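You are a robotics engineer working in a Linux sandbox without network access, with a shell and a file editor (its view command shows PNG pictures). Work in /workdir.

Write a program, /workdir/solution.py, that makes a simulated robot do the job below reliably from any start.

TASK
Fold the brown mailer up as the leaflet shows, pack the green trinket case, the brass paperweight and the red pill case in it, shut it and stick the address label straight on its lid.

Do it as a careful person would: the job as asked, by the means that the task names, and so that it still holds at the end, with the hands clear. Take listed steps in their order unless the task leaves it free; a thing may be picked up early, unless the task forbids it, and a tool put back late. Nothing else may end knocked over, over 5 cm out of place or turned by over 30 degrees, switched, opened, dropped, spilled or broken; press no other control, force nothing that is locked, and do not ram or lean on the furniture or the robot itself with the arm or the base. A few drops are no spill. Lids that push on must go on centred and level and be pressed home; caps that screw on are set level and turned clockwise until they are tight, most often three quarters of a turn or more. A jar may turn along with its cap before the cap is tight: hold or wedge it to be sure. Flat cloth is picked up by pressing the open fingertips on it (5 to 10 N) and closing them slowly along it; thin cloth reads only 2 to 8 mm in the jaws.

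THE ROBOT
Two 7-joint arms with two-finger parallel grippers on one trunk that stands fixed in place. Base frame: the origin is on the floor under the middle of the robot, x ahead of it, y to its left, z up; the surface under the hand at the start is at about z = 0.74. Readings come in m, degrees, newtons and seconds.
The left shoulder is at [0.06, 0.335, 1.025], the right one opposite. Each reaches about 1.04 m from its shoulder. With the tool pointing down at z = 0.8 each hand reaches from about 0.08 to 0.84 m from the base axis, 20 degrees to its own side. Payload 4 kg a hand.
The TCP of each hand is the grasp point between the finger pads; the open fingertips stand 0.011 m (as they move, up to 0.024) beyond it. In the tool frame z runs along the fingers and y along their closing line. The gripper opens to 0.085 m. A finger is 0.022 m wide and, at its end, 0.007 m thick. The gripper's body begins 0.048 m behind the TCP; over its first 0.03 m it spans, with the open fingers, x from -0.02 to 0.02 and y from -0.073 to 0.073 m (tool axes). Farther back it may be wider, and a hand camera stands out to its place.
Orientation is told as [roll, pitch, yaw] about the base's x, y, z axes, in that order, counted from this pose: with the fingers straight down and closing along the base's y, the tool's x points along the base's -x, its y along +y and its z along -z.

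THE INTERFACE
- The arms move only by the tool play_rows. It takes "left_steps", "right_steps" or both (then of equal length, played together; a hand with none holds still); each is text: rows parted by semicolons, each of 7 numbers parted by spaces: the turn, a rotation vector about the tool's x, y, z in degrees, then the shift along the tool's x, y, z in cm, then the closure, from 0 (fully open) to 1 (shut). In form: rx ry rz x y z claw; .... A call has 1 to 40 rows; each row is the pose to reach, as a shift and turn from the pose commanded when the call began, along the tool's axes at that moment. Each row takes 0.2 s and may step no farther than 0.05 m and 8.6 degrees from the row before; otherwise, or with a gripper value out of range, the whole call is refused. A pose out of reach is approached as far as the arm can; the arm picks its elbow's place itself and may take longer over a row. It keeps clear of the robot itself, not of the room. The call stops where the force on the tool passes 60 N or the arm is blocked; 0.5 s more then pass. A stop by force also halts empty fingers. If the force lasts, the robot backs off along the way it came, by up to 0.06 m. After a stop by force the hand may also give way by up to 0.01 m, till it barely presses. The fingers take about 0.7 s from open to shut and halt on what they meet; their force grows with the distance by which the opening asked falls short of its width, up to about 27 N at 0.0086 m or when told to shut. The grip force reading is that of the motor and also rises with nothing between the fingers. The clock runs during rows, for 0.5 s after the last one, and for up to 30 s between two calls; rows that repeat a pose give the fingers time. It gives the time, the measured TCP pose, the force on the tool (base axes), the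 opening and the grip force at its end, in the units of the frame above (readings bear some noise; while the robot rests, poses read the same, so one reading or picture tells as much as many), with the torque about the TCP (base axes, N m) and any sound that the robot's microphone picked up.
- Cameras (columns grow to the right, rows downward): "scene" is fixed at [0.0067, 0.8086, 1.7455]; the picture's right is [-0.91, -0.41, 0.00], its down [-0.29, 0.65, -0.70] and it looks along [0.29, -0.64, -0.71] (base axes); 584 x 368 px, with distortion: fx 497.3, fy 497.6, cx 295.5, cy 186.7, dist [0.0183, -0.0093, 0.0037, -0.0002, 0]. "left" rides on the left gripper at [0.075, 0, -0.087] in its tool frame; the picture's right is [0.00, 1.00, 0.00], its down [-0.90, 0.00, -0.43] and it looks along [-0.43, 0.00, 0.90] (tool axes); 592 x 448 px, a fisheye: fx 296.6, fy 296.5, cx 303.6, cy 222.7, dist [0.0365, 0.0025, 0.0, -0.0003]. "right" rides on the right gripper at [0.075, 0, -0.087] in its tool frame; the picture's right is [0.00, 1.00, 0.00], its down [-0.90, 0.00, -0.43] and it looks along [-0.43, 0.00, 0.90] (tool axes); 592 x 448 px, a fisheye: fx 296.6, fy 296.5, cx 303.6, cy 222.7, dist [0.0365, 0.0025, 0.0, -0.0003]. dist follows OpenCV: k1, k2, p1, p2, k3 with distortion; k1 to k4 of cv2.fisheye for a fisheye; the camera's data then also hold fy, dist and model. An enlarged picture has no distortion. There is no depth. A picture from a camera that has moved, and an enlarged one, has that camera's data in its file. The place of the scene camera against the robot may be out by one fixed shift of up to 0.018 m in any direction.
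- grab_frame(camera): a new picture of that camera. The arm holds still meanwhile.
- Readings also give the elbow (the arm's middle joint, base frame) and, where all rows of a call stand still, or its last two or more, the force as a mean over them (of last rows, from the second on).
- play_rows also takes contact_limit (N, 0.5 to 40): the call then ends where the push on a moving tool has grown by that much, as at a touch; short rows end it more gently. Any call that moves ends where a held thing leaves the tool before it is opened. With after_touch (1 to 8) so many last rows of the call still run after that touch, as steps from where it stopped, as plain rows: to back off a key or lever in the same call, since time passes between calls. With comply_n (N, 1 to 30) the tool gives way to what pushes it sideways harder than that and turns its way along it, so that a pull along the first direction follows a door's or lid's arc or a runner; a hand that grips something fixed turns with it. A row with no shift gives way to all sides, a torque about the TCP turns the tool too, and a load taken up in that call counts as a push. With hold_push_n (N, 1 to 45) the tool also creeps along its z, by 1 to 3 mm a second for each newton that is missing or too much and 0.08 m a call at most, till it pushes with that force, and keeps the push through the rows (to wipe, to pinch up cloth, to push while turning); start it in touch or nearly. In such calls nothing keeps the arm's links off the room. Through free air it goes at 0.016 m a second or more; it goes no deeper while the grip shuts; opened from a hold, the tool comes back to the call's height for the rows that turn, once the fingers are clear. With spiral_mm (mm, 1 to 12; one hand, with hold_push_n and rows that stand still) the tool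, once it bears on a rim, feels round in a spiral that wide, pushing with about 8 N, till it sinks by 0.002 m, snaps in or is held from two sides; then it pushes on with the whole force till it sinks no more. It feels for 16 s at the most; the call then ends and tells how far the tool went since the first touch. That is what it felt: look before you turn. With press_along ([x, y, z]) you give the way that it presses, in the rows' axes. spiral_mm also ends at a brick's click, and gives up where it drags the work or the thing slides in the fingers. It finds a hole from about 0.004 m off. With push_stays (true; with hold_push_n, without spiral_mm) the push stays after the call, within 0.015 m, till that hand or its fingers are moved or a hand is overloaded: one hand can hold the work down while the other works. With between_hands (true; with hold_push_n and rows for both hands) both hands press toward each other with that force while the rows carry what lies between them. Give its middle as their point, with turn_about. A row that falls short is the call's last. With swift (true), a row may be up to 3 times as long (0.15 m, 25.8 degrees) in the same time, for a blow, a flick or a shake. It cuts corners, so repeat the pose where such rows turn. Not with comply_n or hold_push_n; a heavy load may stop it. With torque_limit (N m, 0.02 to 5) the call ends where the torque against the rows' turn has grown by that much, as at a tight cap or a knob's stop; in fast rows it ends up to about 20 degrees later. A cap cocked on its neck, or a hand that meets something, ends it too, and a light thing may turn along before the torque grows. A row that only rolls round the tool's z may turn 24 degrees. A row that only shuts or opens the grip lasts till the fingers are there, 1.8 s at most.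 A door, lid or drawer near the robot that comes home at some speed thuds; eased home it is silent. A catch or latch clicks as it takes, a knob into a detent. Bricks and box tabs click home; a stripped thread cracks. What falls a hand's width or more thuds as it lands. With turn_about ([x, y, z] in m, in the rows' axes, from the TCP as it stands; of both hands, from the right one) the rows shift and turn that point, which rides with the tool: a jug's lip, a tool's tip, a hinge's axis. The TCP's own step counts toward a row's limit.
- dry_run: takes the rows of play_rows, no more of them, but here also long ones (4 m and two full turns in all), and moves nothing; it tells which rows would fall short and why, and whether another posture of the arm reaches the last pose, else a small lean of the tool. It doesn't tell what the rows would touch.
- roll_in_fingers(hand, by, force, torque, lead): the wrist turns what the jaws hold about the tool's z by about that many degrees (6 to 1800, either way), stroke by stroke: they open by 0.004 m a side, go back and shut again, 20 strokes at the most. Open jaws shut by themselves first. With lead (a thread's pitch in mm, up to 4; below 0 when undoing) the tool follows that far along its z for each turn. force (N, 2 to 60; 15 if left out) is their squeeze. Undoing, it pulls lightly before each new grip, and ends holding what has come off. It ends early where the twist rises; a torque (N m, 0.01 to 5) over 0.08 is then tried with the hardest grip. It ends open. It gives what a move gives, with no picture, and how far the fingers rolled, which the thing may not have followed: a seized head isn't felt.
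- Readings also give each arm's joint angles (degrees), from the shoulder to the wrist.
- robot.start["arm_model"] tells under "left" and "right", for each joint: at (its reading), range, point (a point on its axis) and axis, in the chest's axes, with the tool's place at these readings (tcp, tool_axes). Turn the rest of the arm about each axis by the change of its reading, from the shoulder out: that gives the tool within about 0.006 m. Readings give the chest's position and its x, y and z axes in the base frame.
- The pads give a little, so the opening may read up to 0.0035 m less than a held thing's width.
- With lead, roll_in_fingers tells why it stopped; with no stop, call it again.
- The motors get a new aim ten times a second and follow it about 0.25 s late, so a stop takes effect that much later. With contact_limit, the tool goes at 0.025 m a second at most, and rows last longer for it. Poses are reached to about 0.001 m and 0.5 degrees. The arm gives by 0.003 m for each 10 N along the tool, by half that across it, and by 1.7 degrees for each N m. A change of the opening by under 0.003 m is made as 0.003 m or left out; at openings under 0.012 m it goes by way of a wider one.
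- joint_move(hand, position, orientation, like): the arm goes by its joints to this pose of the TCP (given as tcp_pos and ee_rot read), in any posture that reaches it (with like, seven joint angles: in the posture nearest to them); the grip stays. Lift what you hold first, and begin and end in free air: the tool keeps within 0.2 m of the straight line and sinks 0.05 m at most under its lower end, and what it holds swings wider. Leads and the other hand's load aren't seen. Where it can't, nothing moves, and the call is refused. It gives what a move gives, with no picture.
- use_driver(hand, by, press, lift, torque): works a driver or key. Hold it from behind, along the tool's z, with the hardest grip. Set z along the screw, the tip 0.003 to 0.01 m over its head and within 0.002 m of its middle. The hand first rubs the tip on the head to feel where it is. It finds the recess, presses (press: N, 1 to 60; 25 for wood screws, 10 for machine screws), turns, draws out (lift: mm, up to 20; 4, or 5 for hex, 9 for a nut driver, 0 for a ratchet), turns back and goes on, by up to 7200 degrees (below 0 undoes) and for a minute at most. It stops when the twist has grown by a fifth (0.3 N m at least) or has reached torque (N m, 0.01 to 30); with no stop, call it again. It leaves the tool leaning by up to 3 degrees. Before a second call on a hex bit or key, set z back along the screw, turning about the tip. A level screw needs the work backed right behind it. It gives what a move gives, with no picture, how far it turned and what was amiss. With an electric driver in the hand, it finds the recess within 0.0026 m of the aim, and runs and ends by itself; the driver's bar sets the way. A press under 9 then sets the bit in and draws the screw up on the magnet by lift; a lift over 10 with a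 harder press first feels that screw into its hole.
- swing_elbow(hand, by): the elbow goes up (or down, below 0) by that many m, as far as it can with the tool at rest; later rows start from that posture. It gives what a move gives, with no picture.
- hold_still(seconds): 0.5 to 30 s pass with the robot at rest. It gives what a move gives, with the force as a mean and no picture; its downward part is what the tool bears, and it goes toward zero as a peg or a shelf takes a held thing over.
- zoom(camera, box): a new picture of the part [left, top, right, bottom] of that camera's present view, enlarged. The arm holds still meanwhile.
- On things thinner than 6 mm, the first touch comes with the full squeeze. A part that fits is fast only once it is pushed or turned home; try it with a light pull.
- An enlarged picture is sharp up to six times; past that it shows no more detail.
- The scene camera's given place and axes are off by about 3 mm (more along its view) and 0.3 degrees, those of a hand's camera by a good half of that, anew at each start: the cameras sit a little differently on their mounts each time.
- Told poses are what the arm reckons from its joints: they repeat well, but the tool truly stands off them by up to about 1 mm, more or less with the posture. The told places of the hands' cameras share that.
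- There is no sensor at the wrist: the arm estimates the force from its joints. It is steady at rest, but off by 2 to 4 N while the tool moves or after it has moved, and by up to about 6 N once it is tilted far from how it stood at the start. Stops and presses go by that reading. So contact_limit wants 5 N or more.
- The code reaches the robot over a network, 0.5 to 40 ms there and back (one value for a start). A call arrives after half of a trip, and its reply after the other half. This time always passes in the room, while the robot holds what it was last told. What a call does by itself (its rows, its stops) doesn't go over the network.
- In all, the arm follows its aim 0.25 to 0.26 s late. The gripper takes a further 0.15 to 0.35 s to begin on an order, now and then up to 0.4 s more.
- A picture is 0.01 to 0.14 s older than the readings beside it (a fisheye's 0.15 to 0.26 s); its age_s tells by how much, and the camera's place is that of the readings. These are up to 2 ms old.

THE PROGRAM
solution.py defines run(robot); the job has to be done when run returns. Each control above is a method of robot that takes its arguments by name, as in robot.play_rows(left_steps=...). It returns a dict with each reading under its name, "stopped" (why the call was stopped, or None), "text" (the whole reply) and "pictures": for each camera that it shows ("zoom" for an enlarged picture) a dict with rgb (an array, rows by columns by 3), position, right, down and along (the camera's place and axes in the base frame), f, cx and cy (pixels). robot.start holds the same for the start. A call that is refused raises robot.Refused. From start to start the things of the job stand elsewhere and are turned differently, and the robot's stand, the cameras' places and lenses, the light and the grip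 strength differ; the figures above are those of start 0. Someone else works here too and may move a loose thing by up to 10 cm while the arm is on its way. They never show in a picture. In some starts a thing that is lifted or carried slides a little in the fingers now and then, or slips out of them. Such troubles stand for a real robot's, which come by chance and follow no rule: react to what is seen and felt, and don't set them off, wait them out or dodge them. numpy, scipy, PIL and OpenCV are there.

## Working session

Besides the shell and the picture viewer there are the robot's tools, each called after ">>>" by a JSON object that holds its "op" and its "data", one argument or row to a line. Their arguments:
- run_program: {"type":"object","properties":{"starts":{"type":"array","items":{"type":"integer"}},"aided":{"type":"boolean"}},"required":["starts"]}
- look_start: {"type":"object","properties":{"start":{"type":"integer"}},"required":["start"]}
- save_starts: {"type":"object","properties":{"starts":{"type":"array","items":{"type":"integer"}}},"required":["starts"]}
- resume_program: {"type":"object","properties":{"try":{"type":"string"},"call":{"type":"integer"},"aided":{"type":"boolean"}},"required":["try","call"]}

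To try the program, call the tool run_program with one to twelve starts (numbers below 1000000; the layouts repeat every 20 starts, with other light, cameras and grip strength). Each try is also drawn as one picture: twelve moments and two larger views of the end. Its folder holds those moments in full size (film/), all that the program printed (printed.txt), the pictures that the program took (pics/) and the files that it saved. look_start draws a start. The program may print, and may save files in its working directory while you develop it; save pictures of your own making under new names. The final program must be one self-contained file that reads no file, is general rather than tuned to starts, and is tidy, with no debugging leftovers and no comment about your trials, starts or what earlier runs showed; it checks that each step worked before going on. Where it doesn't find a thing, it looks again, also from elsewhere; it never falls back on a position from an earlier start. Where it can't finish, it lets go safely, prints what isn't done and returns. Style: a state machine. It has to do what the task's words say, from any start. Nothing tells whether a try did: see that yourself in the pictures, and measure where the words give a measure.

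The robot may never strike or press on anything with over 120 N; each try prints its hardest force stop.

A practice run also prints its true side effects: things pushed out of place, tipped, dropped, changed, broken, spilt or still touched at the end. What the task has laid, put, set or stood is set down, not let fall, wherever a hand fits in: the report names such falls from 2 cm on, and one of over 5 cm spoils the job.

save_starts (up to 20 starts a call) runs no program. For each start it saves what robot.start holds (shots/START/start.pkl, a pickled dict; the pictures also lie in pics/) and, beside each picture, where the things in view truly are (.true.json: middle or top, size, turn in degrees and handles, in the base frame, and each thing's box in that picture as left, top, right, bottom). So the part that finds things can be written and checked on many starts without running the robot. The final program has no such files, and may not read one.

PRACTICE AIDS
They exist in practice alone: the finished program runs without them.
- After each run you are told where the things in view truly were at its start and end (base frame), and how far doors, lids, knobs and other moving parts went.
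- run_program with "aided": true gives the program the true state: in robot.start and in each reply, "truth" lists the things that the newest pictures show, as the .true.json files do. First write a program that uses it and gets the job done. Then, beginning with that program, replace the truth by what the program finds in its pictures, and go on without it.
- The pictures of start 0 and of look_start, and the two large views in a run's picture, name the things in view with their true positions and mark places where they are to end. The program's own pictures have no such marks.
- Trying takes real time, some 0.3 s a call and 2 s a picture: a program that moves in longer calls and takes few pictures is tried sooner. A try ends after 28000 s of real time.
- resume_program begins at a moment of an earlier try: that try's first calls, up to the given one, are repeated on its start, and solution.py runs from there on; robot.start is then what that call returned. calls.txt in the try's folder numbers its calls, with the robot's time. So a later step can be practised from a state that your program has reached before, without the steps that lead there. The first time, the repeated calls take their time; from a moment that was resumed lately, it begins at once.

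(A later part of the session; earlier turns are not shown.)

```bash
cd /workdir; sed -n 1,340p dev/job.py
```

```text
SETTING_TIME = 5.0
PALM_TILT = 42.0
WALL_MIDDLE = 99.4
LID_TOP = WALL + CARD - 1
POSTURE = vec(-10, 28, -45, 83, 20, 80, 143)
LABEL_SPOT = vec(20, -2, LID_TOP)
LABEL_SLOPE = 30.0
# For each item: where it is set down, the hand's tilt there, and how far it is then pushed sideways.
PACKING = {GREEN: ((-32, 10), 12, -22), BRASS: ((30, 25), 22, 26), RED: ((10, -10), 4, 0)}
ATTEMPTS = 4


class Trouble(Exception):
    """A step did not come off."""


class Job:
    def __init__(self, robot):
        self.robot, self.arms = robot, Arms(robot)
        self.lens = {(hand, k): 0.0 for hand in HANDS for k in LENS_ERRORS}
        self.mailer = self.table = self.holder = self.label_hold = None
        self.box = Frame((470, 0, TABLE), -90)
        self.items, self.packed, self.unsure = {}, [], []

    # Moving

    def world_move(self, paths, speed=150.0, **options):
        halted = self.arms.go(paths, speed, **options)
        if halted:
            raise Trouble("a move ended early (%s)" % halted)

    def move(self, paths, speed=150.0, **options):
        self.world_move({h: [self.box.pose(q) for q in (p if isinstance(p, list) else [p])] for h, p in paths.items()},
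                        speed, **options)

    def world_travel(self, goals, speed=240.0, **options):
        self.world_move({h: self.arms.detour(h, goal) for h, goal in goals.items()}, speed, **options)

    def travel(self, goals, speed=240.0):
        self.world_travel({h: self.box.pose(goal) for h, goal in goals.items()}, speed)

    def now(self, hand):
        return self.box.local_pose(self.arms.command[hand])

    @staticmethod
    def ready(side):
        return Pose(vec(side * 185, -25, 140), leaning(side, 25, -Y - 0.4 * side * X))

    @staticmethod
    def lookout(side):
        return Pose(vec(side * 215, -35, 215), turn(X, 18) @ leaning(side, 32, -Y - 0.25 * side * X))

    def stand_by(self, pose=None):
        self.travel({hand: (pose or self.ready)(side) for side, hand in HAND_OF.items()})

    def withdraw(self):
        """Opens both hands a little and takes them up out of whatever they were doing."""
        self.holder = None
        for hand in HANDS:
            self.arms.resync(hand)
            pose = self.arms.command[hand].opened(min(FULL_OPEN, self.arms.width(hand) + 12))
            if pose.tip[2] < TABLE + 250:
                self.arms.go({hand: [pose.moved(2 * Z), pose.moved(2 * Z), pose.back(70).moved(5 * Z)]}, 90)
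        for side, hand in HAND_OF.items():
            pose = self.arms.command[hand]
            self.arms.go({hand: self.arms.detour(hand, pose.moved(max(0.0, TABLE + 250 - pose.tip[2]) * Z - 20 * side * Y))}, 160)

    # Looking

    def views(self, hands=HANDS):
        self.arms.wait(0.5)
        balls = [hand_spheres(self.arms.measured(h), 1000 * np.array(self.arms.reading[h + "_elbow"])) for h in HANDS]
        spheres = [np.concatenate(v) for v in zip(*balls)]
        return [View(h, self.robot.grab_frame(camera=h)["pictures"][h], spheres, self.lens).learn_table(self.mailer) for h in hands]

    def expect(self, angles):
        """Notes where creases ought to be now; the next look tries them at every angle."""
        for creases, angle in angles.items():
            creases = creases if isinstance(creases, tuple) else (creases,)
            self.mailer.update(dict.fromkeys(creases, float(angle)))
            if creases not in self.unsure:
                self.unsure.append(creases)

    def look(self):
        """Finds the mailer again and returns how far it has moved."""
        self.seen = self.views()
        state, matched = track_mailer(self.seen, self.mailer, self.unsure)
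        if matched < 0.5:
            raise Trouble("the mailer is not in sight")
        before, self.mailer, self.box, self.unsure = self.box, state, frame_of(state), []
        return max(np.linalg.norm(self.box.origin - before.origin), 2 * abs(self.box.yaw - before.yaw))

    def approach(self, goals):
        """Brings the hands to poses by the mailer, and follows it if it is found to have moved."""
        for _ in range(3):
            self.travel(goals)
            if self.look() < 10:
                return
        raise Trouble("the mailer keeps moving")

    def require(self, crease, low, high=125):
        if not low <= self.mailer[crease] <= high:
            raise Trouble("the %s stands at %.0f degrees" % (crease, self.mailer[crease]))

    def look_from_above(self, x, spread, height, inward=0.0, middle=-40.0):
        self.world_travel({hand: Pose(vec(x, middle - side * spread, TABLE + height), turn(Z, -side * inward) @ TOOL_DOWN, FULL_OPEN)
                           for side, hand in HAND_OF.items()})
        return self.views()

    def survey(self):
        for side, hand in HAND_OF.items():
            if np.abs(np.array(self.arms.reading[hand + "_joint angles"]) - POSTURE).max() > 100:
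                self.arms.jump(hand, Pose(vec(480, -side * 250, TABLE + 300), TOOL_DOWN), POSTURE)
        views = self.look_from_above(430, 220, 340, 10)
        blank = find_blank(views)
        if blank is None:
            views += self.look_from_above(520, 260, 330, 40)
            blank = find_blank(views)
        if blank is None:
            raise Trouble("the flat mailer is not in sight")
        for inward in (10, 95):
            views += self.look_from_above(min(max(blank["x"] + 90, 470), 610), 185, 200, inward, blank["y"])
        errors = {name: 2.5 if name[1] in LENS_ERRORS[:3] else 0.3 for name in self.lens}
        self.lens.update(dict.fromkeys(self.lens, 0.0))
        blank, matched, _ = fit([v.learn_table(blank) for v in views], MAILER, blank, {**PLACE, **errors})
        label, edge = find_label(views[:2] + views[-2:]), find_table_edge(views)
        if matched < 0.8 or label is None:
            raise Trouble("the mailer and the label are not both in sight")
        self.mailer, self.box = blank, frame_of(blank)
        self.table = Table(200.0 if edge is None else edge, frame_of(label), find_leaflet(views, frame_of(label).point(0, 60, 0)))
        self.items = find_items(views, {})

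    def seek_item(self, name):
        """Brings the right hand over the item and returns where it lies."""
        last = self.items.pop(name, None)
        spots = [] if last is None else [last.origin + vec(25, 0, 130), last.origin + vec(60, -70, 210)]
        for spot in spots + [vec(x, y, TABLE + 300) for x, y in ((500, -400), (620, -250), (430, -520), (560, -560), (430, -250))]:
            self.over_table(spot)
            self.items.update(find_items(self.views(["right"]), {**self.items, **({name: last} if last else {})}))
            if name in self.items:
                return self.items[name]
        raise Trouble("the %s is not in sight" % name)

    def over_table(self, spot):
        pose = Pose(spot, TOOL_DOWN, 70)
        pose.axes = turn(Z, inwardness("right", pose) - 20) @ TOOL_DOWN
        self.world_travel({"right": self.roomy(pose)})

    def roomy(self, pose):
        """The pose, raised where it would be too near the shoulder, the mailer or the leaflet."""
        pose = pose.moved(X * min(0.0, 690 - pose.tip[0]))
        if self.mailer["back wall"] > 30 and clearance(self.box, [(-230, -100, 230, 190)], pose.tip)[0] < 0:
            pose = pose.moved(Z * max(0.0, TABLE + 260 - pose.tip[2]))
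        while np.linalg.norm(wrist_offset("right", pose)) < NEAREST_WRIST:
            pose = pose.moved(10 * X)
        return pose

    # Items

    def others(self, name):
        return {n: place for n, place in self.items.items() if n != name}

    def pick(self, name, tilts):
        """Takes the item; returns the frame that it lay in and the hand's tilt."""
        width = ITEM_SIZE[name][0]
        if name not in self.items:
            self.seek_item(name)
        for _ in range(4):
            aimed = self.items[name]
            frame, tilt = self.table.grip_frame(name, aimed, self.others(name), tilts)
            grip = frame.pose(item_grip(tilt))
            self.world_travel({"right": grip.opened(min(FULL_OPEN, width + 34)).moved(70 * Z - 12 * frame.axes[:, 1] * -1)})
            found = find_items(self.views(["right"]), self.items)
            self.items.update(found)
            if name not in found:
                self.seek_item(name)
            elif np.linalg.norm(found[name].origin - aimed.origin) < 12:
                break
        else:
            raise Trouble("the %s keeps moving" % name)
        frame = Frame(found[name].origin, frame.yaw + (wrap(found[name].yaw - frame.yaw, 180) if name == GREEN else 0))
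        grip = frame.pose(item_grip(tilt))
        self.world_move({"right": grip.opened(width + 20).moved(20 * Z)})
        self.world_move({"right": grip.opened(width + 20)}, 40, contact_limit=14)
        self.world_move({"right": [grip.opened(width - 12)] * 3})
        self.check_grip(name)
        return frame, tilt

    def check_grip(self, name):
        if abs(self.arms.width("right") - ITEM_SIZE[name][0] + 2) > 6:
            raise Trouble("the %s is not in the fingers" % name)

    def set_down(self, name, pose):
        """Lowers the item to `pose` and lets go of it; returns the opened hand."""
        width = ITEM_SIZE[name][0]
        self.check_grip(name)
        self.world_move({"right": pose.opened(width - 12).moved(-1 * Z)}, 40, carrying=True)
        self.world_move({"right": [pose.opened(width + 6)] * 2})
        return pose.opened(width + 6)

    def clear_items(self, frames):
        """Sets aside the items that lie where the mailer is going to be."""
        waiting = [n for n in ITEM_SIZE if n not in self.packed]
        for name in waiting:
            if name not in self.items:
                self.seek_item(name)
        for name in sorted(waiting, key=lambda n: self.items[n].origin[1]):
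            if self.table.parking(self.items[name], self.others(name).values(), frames) is None:
                continue
            self.world_travel({"left": Pose(vec(480, 260, TABLE + 270), turn(Z, 15) @ TOOL_DOWN)})
            frame, tilt = self.pick(name, (0, -12, 12))
            spot = self.table.parking(frame, self.others(name).values(), frames)
            spot = frame.origin if spot is None else spot
            home = spot - SHOULDER["right"]
            place = Frame(spot, math.degrees(math.atan2(home[1], home[0])) - 115)
            held = item_grip(tilt).opened(ITEM_SIZE[name][0] - 12)
            self.world_move({"right": frame.pose(held).moved(28 * Z)}, 120, carrying=True)
            self.world_travel({"right": place.pose(held).moved(28 * Z)}, 180, carrying=True)
            self.world_move({"right": place.pose(held).moved(7 * Z)}, 100, carrying=True)
            self.world_move({"right": self.set_down(name, place.pose(held)).moved(75 * Z)})
            self.items[name] = place

    # Holding the mailer

    def press_down(self, hand, spot, force, worker=None):
        self.move({hand: spot.moved(4 * Z), **(worker or {})}, 180)
        self.move({hand: spot.moved(-(2.5 + force / 2.1) * Z)}, 40)

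    def hold_floor(self, side):
        if self.holder != side:
            self.leave_floor()
            spot = touching(vec(side * 28, -12, CARD / 2), Z, leaning(side, 12))
            self.approach({HAND_OF[side]: spot.moved(95 * Z), HAND_OF[-side]: self.ready(-side)})
            self.press_down(HAND_OF[side], spot, 20)
            self.holder = side

    def leave_floor(self):
        if self.holder:
            side, self.holder = self.holder, None
            spot = self.now(HAND_OF[side])
            self.move({HAND_OF[side]: [Pose(vec(*spot.tip[:2], 100), spot.axes), self.ready(side)]}, 200)

    def slide(self, goal, height=CARD):
        """Drags the mailer to `goal` with two fingertips pressed on it."""
        for _ in range(3):
            if np.linalg.norm(goal.origin - self.box.origin) < 9 and abs(wrap(goal.yaw - self.box.yaw)) < 3:
                return
            flat = self.mailer["front wall"] < 30
            swing = -max(0.0, wrap(self.box.yaw + 85)) if flat else -10.0
            spot = Pose(vec(0, 25 if flat else -10, height), turn(Z, swing) @ leaning(1, 0), 70 if flat else 56)
            self.approach({"right": spot.moved((95 - height / 2) * Z), "left": self.ready(-1).moved(vec(-45, 0, 50))})
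            self.move({"right": spot.moved(4 * Z)}, 180)
            self.move({"right": spot.moved(-6.5 * Z)}, 30)
            away = self.now("left")
            self.world_move({"right": [f.pose(spot.moved(-6.5 * Z)) for f in between(self.box, goal, 3)[1:]],
                             "left": [f.pose(away) for f in between(self.box, goal, 3)[1:]]}, 70, spin=20)
            self.mailer.update(x=goal.origin[0], y=goal.origin[1], yaw=goal.yaw)
            self.box = goal
            self.move({"right": [spot.moved(6 * Z), spot.moved((95 - height / 2) * Z)]}, 120)
            self.look()

    def make_room(self):
        flat = self.mailer["back wall"] < 30
        goal = self.table.workplace(self.box, flat)
        if goal is None:
            raise Trouble("there is no room to work in")
        later = [self.table.workplace(goal, False) or goal] if flat else []
        self.clear_items(between(self.box, goal, 4) + later)
        self.slide(goal)
        if np.linalg.norm(goal.origin - self.box.origin) > 20:
            raise Trouble("the mailer does not slide")

    # Folding

    def lift_edge(self, hand, hinge, outward, length, axes, bite, angle, brace=0.0):
        """Presses an upright finger against the edge of a flat panel and carries the edge up by friction."""
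        def at(degrees, radius, height=None):
            rise = radius * sin(degrees) - 1.5
            return Pose(hinge + outward * (radius * cos(degrees) + 7) + Z * (rise if height is None else height), axes)

        self.move({hand: at(0, length + 6, 4)}, 180)
        holder = HANDS[hand == "left"]
        held = self.now(holder)
        self.move({hand: [at(0, length + 6), at(0, length + 5), at(0, length - bite)],
                   holder: [held, held, held.moved(brace * outward)]}, 35)
        self.move({hand: [at(angle * k, length - bite * (1 - 0.45 * k)) for k in np.linspace(1 / 6, 1, 6)]}, 100)
        self.move({hand: [at(0, length + 8, length * sin(angle) - 4), at(0, length + 30, 75)], holder: held}, 120)

    def set_crease(self, paths):
        """Holds a crease folded too far, since card springs back."""
        self.move(paths, 50)
        self.arms.wait(SETTING_TIME + 1)

    def front_wall(self):
        spot = Pose(vec(8, 50, CARD), leaning(-1, 12, Y))
        edge, upright = aim(-Z, -X), leaning(1, 0)
        self.travel({"left": Pose(vec(-110, 60, 150), aim(-Z, X)), "right": Pose(vec(130, -100, 150), aim(-Z, -X - Y))})
        self.approach({"left": spot.moved(80 * Z), "right": Pose(vec(15, -140, 90), edge)})
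        self.press_down("left", spot, 30)
        if self.mailer["front wall"] < 16:
            self.lift_edge("right", vec(15, -HALF_DEPTH, 0), -Y, WALL, edge, 12, 60, 4)
            self.expect({"front wall": 28})
            self.look()
            self.require("front wall", 14)

        def at(angle, radius, lean):
            foot, up, out = wall_axes(-1, angle)
            return touching(foot + 35 * X + up * radius, out, leaning(1, lean))

        carry = [Pose(vec(35, -HALF_DEPTH - WALL * cos(a) - 12, WALL * sin(a) - 14), upright) for a in (20, 35, 50, 65)]
        self.expect({"front wall": 92, "left front ear": -35, "right front ear": -35})
        self.move({"right": [Pose(vec(35, -135, 30), upright), Pose(vec(35, -130, 5), upright)] + carry
                   + [at(90, 42, 10), at(115, 46, 20), at(137, 49, 20)]}, 110)
        self.set_crease({"right": at(158, 48, 20).moved(-9 * Z)})
        self.move({"right": [at(137, 49, 20), at(110, 46, 20), at(75, 46, 20), Pose(vec(150, -110, 110), upright), self.ready(1)]}, 160)
        self.move({"left": [spot.moved(25 * Z), Pose(vec(-60, 70, 110), leaning(-1, 15, X + Y))]}, 160)
        self.travel({"left": self.ready(-1)})
        self.look()
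        self.require("front wall", 80)

    def lift_wing(self):
        """Raises the lid's right wing, which is the handle for the back wall."""
        if self.mailer["right wing"] > 20 or self.mailer["back wall"] > 15:
            return
        spot = touching(vec(-10, WING_MIDDLE - 15, CARD / 2), Z, leaning(-1, 30))
        self.approach({"left": spot.moved(75 * Z), "right": Pose(vec(175, WING_MIDDLE, 80), leaning(1, 0))})
        self.press_down("left", spot, 20)
        self.expect({"right wing": 32})
        self.lift_edge("right", vec(WING_HINGE, WING_MIDDLE, 0), X, WING_END - WING_HINGE, leaning(1, 0), 7, 65)
        self.move({"left": spot.moved(90 * Z)}, 160)
        self.look()
        self.require("right wing", 18)

    def back_wall(self):
        spot = touching(vec(-83, -18, CARD / 2), Z, leaning(-1, 45))
        foot, start = wall_axes(1, 0)[0], self.mailer["back wall"]

        def holding(angle, bend, opening=0.0):
```

```bash
cd /workdir; sed -n 341,640p dev/job.py
```

```text
            grip = vec(WING_HINGE + 29 * cos(bend), WING_MIDDLE + 1, CARD / 2 + 29 * sin(bend))
            return Pose(grip, leaning(1, 90 - bend, Y), opening).turned(foot, X, angle)

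        def rising(*angles):
            return [holding(a, 40 - 0.45 * a) for a in angles if a > start]

        wide = holding(start, 40 - 0.45 * start, 32)
        self.approach({"left": spot.moved(80 * Z), "right": wide.back(65)})
        self.press_down("left", spot, 22)
        self.move({"right": [wide, wide.opened(0), wide.opened(0)]}, 100)
        if not 0.8 < self.arms.width("right") < 6:
            raise Trouble("the wing is not in the fingers")
        self.expect({"back wall": 86, "lid": 0, "right wing": 0, "left back ear": -25, "right back ear": -25})
        self.move({"right": rising(20, 40, 60, 80, 104)}, 110)
        clear = spot.moved(5 * Z).back(115)
        self.move({"left": [spot.moved(5 * Z), clear]}, 180)

        def at(angle, press=0.0):
            foot, up, out = wall_axes(1, angle)
            return touching(foot - 10 * X - 6 * Y + up * 47, out, leaning(-1, 15, Z), press)

        above = at(137).moved(vec(0, 10, 90))
        self.move({"right": rising(120, 137),
                   "left": [Pose(vec(-165, 20, 120), leaning(-1, 35, Z - Y)), Pose(vec(-150, 50, 140), leaning(-1, 25, Z))]}, 110)
        self.move({"left": [above, at(137, -6)]}, 160)
        self.set_crease({"left": at(159).moved(-11 * Z), "right": holding(152, -28)})
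        self.move({"left": [at(137, -3), above], "right": [holding(137, -22)]}, 120)
        self.move({"left": Pose(vec(-175, 40, 130), leaning(-1, 30, Z))}, 200)
        free = holding(90, -3, 20)
        self.move({"right": [holding(120, -12), holding(104, -6), holding(90, -3), free, free, free.back(45), free.back(75)],
                   "left": [Pose(vec(-175, 10, 110), leaning(-1, 35, Z - Y)), self.ready(-1)]}, 140)
        self.travel({"right": self.ready(1).moved(25 * X)})
        self.look()
        self.require("back wall", 77)

    def fold_ear(self, side, end):
        """The finger sinks all the way, so that its drag keeps the wall upright."""
        hand = HAND_OF[side]
        foot, up, out = wall_axes(end, 90)

        def at(angle, height, press=0.0):
            along = side * X * cos(angle) - out * sin(angle)
            normal = side * X * sin(angle) + out * cos(angle)
            return touching(foot + side * EAR_HINGE * X + up * height + along * 36, normal, leaning(side, 44), press)

        behind = Pose(vec(side * 124, end * 118, 30), leaning(side, 44))
        self.expect({"%s %s ear" % (hand, END_OF[end]): 86})
        self.move({hand: [behind.moved(vec(side * 50, 0, 35)), behind]}, 160)
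        self.move({hand: [at(a, 28 - 0.08 * a) for a in (-10, 10, 40, 65, 90, 110, 130)] + [at(150, 14, 1.5)]}, 120)
        self.arms.wait(SETTING_TIME - 1)
        self.move({hand: [at(120, 12), at(85, 8), Pose(vec(side * 135, end * 16, 12), behind.axes),
                          Pose(vec(side * 180, end * 14, 60), behind.axes)]}, 140)

    def ears(self, side):
        names = {end: "%s %s ear" % (HAND_OF[side], name) for end, name in END_OF.items()}
        self.hold_floor(-side)
        for end in (1, -1):
            if self.mailer[names[end]] < 55:
                self.fold_ear(side, end)
        self.travel({HAND_OF[side]: self.ready(side)})
        self.look()
        for name in names.values():
            self.require(name, 55)

    def side_wall(self, side):
        hand = HAND_OF[side]
        outer, top, inner = (hand + name for name in (" outer wall", " wall top", " inner wall"))
        self.hold_floor(-side)
        if self.mailer[inner] < 20 and self.mailer[outer] < 15:
            self.approach({hand: Pose(vec(side * (SIDE_END + 15), 0, 70), leaning(side, 0))})
            self.expect({inner: 40})
            self.lift_edge(hand, vec(side * (INNER_HINGE - 2), 0, 0), side * X, SIDE_END - INNER_HINGE + 2, leaning(side, 0), 5, 78)
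            self.look()
            self.require(inner, 18)

        def straddle(x, z, lean, opening=0.0, tilt=0.0):
            """The outer fingertip stands at x, z."""
            axes = turn(Y, side * lean) @ turn(X, tilt) @ leaning(side, 0)
            tip = vec(side * (x - cos(lean) * opening / 2), 22, z + sin(lean) * opening / 2)
            return Pose(tip, axes, opening).back(7 * sin(tilt))

        self.expect({(outer, top, inner): 90})
        self.move({hand: [straddle(242, 30, 12), straddle(236, 5, 25), straddle(205, 7, 36), straddle(190, 11, 50)]}, 90)
        self.move({hand: [straddle(180, 36, 50), straddle(162, 60, 48)]}, 80)
        self.move({hand: [straddle(178, 47, 44, 35), straddle(174, 42, 44, 42), straddle(144, 42, 45, 42),
                          straddle(122, 43, 45, 36), straddle(106, 41, 46, 31)]}, 60)
        self.move({hand: [straddle(105, 41, 34, 25, 12), straddle(104.5, 39, 20, 22, 26), straddle(105, 30, 4, 18, PALM_TILT),
                          straddle(105.5, 20, 0, 14, PALM_TILT)]}, 40)
        axes = straddle(0, 0, 0, 0, PALM_TILT).axes
        self.arms.clicks = 0
        for depth, opening in ((14, 14), (14, 0), (14, 17), (18, 14), (18, 0), (18, 17)):
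            self.move({hand: [Pose(vec(side * WALL_MIDDLE, 26, 12 - depth), axes, opening)] * 2}, 30)
            if self.arms.clicks >= 2:
                break
        free = Pose(vec(side * WALL_MIDDLE, 24, 24), axes, 24)
        self.move({hand: [free, free, free.moved(vec(0, -25, 60)), self.ready(side).opened(24)]}, 120)
        self.look()
        self.require(outer, 82)

    # Packing

    def pack(self, name):
        (x, y), tilt, push = PACKING[name]
        width = ITEM_SIZE[name][0]
        self.leave_floor()
        self.travel({"left": self.ready(-1).moved(vec(-20, 0, 20))})
        frame, tilt = self.pick(name, (tilt,))
        held = item_grip(tilt).opened(width - 12)
        self.world_move({"right": frame.pose(held).moved(28 * Z)}, 120, carrying=True)
        self.world_travel({"right": self.box.pose(held.moved(vec(265, -25, 28)))}, 180, carrying=True)
        self.look()
        self.check_grip(name)
        self.move({"right": [held.moved(vec(*p)) for p in ((215, -25, 72), (x + 25, -20, 72), (x, y, 55), (x, y, CARD + 7))]},
                  150, carrying=True)
        free = self.box.local_pose(self.set_down(name, self.box.pose(held.moved(vec(x, y, CARD)))))
        if push:
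            behind = free.moved(-np.sign(push) * (width + 18) * X)
            self.move({"right": [free.moved(22 * Z), behind.moved(22 * Z), behind, behind.moved(np.sign(push) * 8 * X + push * X), behind]}, 90)
            free = behind
        self.move({"right": [free.back(30), free.back(30).moved(vec(0, -15, 60)), self.ready(1).opened(free.opening)]}, 160)
        self.look()
        self.items.pop(name)
        self.packed.append(name)

    # Shutting

    def wing(self, side):
        hand, holder = HAND_OF[side], HAND_OF[-side]
        grip = Pose(vec(-side * WALL_MIDDLE, -18, 38), turn(X, 20) @ leaning(-side, 0), 32)
        hinge = vec(side * WING_HINGE, HALF_DEPTH + 3, 106)

        def at(angle, radius=38.0):
            along = side * X * cos(angle) - Y * sin(angle)
            normal = side * X * sin(angle) + Y * cos(angle)
            return touching(hinge + along * radius - Y * 9 * cos(angle), normal, leaning(side, 58))

        self.approach({holder: grip.back(60), hand: self.ready(side).moved(side * 25 * X)})
        self.move({holder: grip}, 160)
        self.move({holder: [grip.opened(0)] * 3 + [grip.opened(0).moved(-4 * Z)]}, 40)
        self.look()
        behind = at(0).moved(32 * Y)
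        self.expect({hand + " wing": 100})
        self.move({hand: [behind.moved(vec(side * 55, -45, 25)), behind.moved(vec(side * 45, 0, 20)), behind]}, 180)
        self.move({hand: [at(a) for a in (0, 25, 50, 75, 100, 125, 150, 170)]}, 110)
        self.arms.wait(SETTING_TIME)
        self.move({hand: [at(140), at(105), at(85, 46), at(85, 72), self.lookout(side)]}, 140)
        grip = self.now(holder).opened(26)
        self.move({holder: [grip, grip, grip.back(55), self.lookout(-side)]}, 160)
        self.look()
        self.require(hand + " wing", 80)

    def shut_lid(self):
        rim = touching(vec(WALL_MIDDLE - 2.5, -20, WALL + CARD / 2), Z, leaning(1, 60))
        self.approach({"right": rim.moved(30 * Z), "left": self.lookout(-1)})
        self.press_down("right", rim, 14)
        self.look()
        self.bend_flap()
        self.tuck_flap()
        self.move({"right": [rim.moved(25 * Z), self.ready(1)]}, 200)

    def bend_flap(self):
        def holding(lid, flap, opening=0.0):
            crease, _, along = lid_axes(lid, flap)
            return Pose(crease + 20 * along - 20 * X, aim(-along, X), opening)

        lean, bent = self.mailer["back wall"] + self.mailer["lid"] - 90, self.mailer["flap"]
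        if bent > 50:
            return
        wide = holding(lean, bent, 50)
        self.travel({"left": Pose(vec(-150, 10, 260), leaning(-1, 10, X - Y), 50)})
        self.move({"left": [wide.back(55), wide]}, 180)
        self.move({"left": [wide.opened(0)] * 3})
        if not 0.8 < self.arms.width("left") < 6:
            raise Trouble("the flap is not in the fingers")
        self.expect({"flap": 64})
        self.move({"left": [holding(-2 - 0.2 * b, b) for b in (20, 40, 60, 80, 100, 114) if b > bent]}, 120)
        self.arms.wait(SETTING_TIME)
        free = holding(8, 72, 30)
        self.move({"left": [holding(-10, 95), holding(8, 72), free, free, free.back(50)]}, 120)

    def tuck_flap(self):
        """One fingertip brings the lid down while the other keeps the flap bent in behind the front wall."""
        def on_lid(lid, inset, tilt, opening, press=0.0):
            crease, up, _ = lid_axes(lid, 0)
            line = vec(0, cos(tilt), sin(tilt))
            rear = crease - inset * up + (CARD / 2 - press) * vec(0, cos(lid), sin(lid)) - 20 * X
            return Pose(rear - line * opening / 2, aim(np.cross(line, X), X), opening)

        def cornering(lid, flap, radius, tilt):
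            rise = CARD / 2 - (CARD / 2 * cos(flap) - radius * sin(flap))
            run = radius * cos(flap) + CARD / 2 * sin(flap)
            opening = rise / cos(lid - tilt)
            return on_lid(lid, opening * sin(lid - tilt) - run, tilt, opening, 2)

        first = on_lid(-6, 18, 0, 82)
        self.travel({"left": Pose(vec(-20, -30, 235), aim(-Z + 0.5 * Y, X), 60)})
        self.move({"left": [first.moved(65 * Z), first]}, 140)
        self.expect({"lid": 80, "flap": 97})
        self.move({"left": [on_lid(15, 18, 0, 78), on_lid(30, 17, 0, 76), on_lid(45, 15, 0, 72), on_lid(49, 14, 0, 55)]}, 90)
        for step in ((51, 80, 40, 7), (54, 95, 40, 15), (59, 109, 40, 22), (65, 110, 37, 24), (72, 106, 26, 24)):
            self.move({"left": cornering(*step)}, 50)
        last = on_lid(84, 23, 36, 60, 2)
        self.move({"left": [on_lid(73, 30, 22, 56, 2), on_lid(78, 26, 34, 56, 2), last]}, 50)
        self.move({"left": [last.back(45), last.back(45).moved(vec(-90, 0, 50))]}, 140)

    def press_lid(self):
        spot = Pose(vec(0, -38, LID_TOP), leaning(1, 0))
        self.stand_by()
        self.look()
        self.require("lid", 70)
        self.move({"right": [spot.moved(60 * Z), spot.moved(18 * Z)]}, 200)
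        self.move({"right": spot.moved(-7 * Z)}, 30)
        self.expect({"lid": 91, "flap": 89})
        self.move({"right": [spot.moved(40 * Z), self.ready(1)]}, 160)
        self.look()
        self.require("lid", 86)

    # The label

    def label_way(self):
        """Which hand takes the label, and at what swing, so that its wrist has room at both ends of the way."""
        def room(way):
            side, swing = way
            grip = label_grip(side, swing, 8)
            poses = [self.table.label.pose(grip.moved(LABEL_HEIGHT * Z)), self.table.label.pose(grip.back(30).moved(150 * Z))]
            wrists = [np.linalg.norm(wrist_offset(HAND_OF[side], p)) for p in poses]
            across = np.linalg.norm(wrist_offset(HAND_OF[-side], poses[0])[:2])
            return min(*wrists, 1000 - max(wrists), across, 300) - 0.3 * abs(swing - 45) - 5 * (side > 0)

        return max([(side, swing) for side in HAND_OF for swing in (30, 40, 50)], key=room)

    def watch_label(self, hand):
        place = self.table.label.origin
        label = find_label(self.views([hand]), place[:2] - 170, place[:2] + 170)
        if label is None:
            raise Trouble("the label is not in sight")
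        self.table.label = frame_of(label)
        return np.linalg.norm(self.table.label.origin - place)

    def take_label(self):
        side, swing = self.label_way()
        hand, helper = HAND_OF[side], HAND_OF[-side]
        grip = label_grip(side, swing, 8).moved(LABEL_HEIGHT * Z)
        wide = grip.opened(26)
        watch = Pose(self.table.label.origin + vec(40, 95 * side, 215), aim(-Z - 0.3 * side * Y, -X - 0.45 * side * Y), FULL_OPEN)
        self.world_travel({helper: watch, hand: self.table.label.pose(wide.back(40).moved(100 * Z))})
        self.watch_label(helper)
        for _ in range(3):
            self.world_move({hand: [self.table.label.pose(wide.back(40).moved(h * Z)) for h in (30, 0)]})
            if self.watch_label(helper) < 10:
                break
        label, rear = self.table.label, vec(0, LABEL_LENGTH / 2, LABEL_HEIGHT)
        self.world_move({hand: [label.pose(p) for p in (wide.back(25), wide, grip, grip)]}, 100)
        peeled = grip.turned(rear, X, -15)
        self.world_move({hand: [label.pose(p) for p in (peeled, peeled.moved(vec(0, -8, 25)))]}, 30)
        self.world_move({hand: label.pose(peeled.moved(vec(0, -20, 75)))}, 100)
        self.label_hold = side, swing

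    def stick_label(self):
        side, swing = self.label_hold
        hand, helper = HAND_OF[side], HAND_OF[-side]
        rear = vec(0, LABEL_LENGTH / 2, 0)
        grip = label_grip(side, swing)

        def sloping(height):
            return grip.turned(rear, X, -LABEL_SLOPE).moved(LABEL_SPOT + height * Z)

        def finger(x, y, z, lean=15):
            return Pose(LABEL_SPOT + vec(x, y, z), leaning(-side, lean))

        self.travel({hand: sloping(50), helper: finger(-side * 70, 35, 135)}, 170)
        self.look()
        self.move({hand: sloping(14)}, 100)
        self.look()
        held = self.arms.measured(hand)
        plane = held.axes @ grip.axes.T, held.tip - held.axes @ grip.axes.T @ grip.tip
        guess = {"plane": plane, "x": 0.0, "y": 0.0, "yaw": 0.0}
        label, matched, _ = fit([v for v in self.seen if v.hand == helper], LABEL, guess, PLACE, (20, 12, 6, 4, 4))
        if matched < 0.5:
            raise Trouble("the label is not in the fingers")
        grip = Frame((label["x"], label["y"], 0), label["yaw"]).local_pose(grip)
        laid = grip.turned(vec(0, -28, 0), X, -LABEL_SLOPE).moved(LABEL_SPOT + vec(0, 2.5, 16))
        self.move({hand: [sloping(12), sloping(0), laid]}, 30)
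        self.move({helper: [finger(-side * 8, 32, 50), finger(-side * 8, 32, 8)]}, 140)
        self.move({helper: finger(-side * 8, 32, -7)}, 30)
        self.move({hand: [laid.opened(12)] * 3 + [laid.opened(12).back(35)]}, 30)
        self.label_hold = None
        self.travel({hand: Pose(vec(side * 170, -50, 190), leaning(side, 30, Y))})
        self.move({helper: [finger(x, y, z, 0) for y in (32, 11, -11, -32) for x in (-18, 0, 18) for z in (6, -7, -7, 6)]}, 120)
        self.travel({helper: finger(-side * 50, 10, 130)})


STEPS = [("survey",), ("make_room",), ("front_wall",), ("lift_wing",), ("back_wall",), ("make_room",), ("ears", 1), ("ears", -1),
         ("side_wall", -1), ("side_wall", 1), ("pack", GREEN), ("pack", BRASS), ("pack", RED), ("wing", 1), ("wing", -1),
         ("shut_lid",), ("press_lid",), ("take_label",), ("stick_label",)]
```

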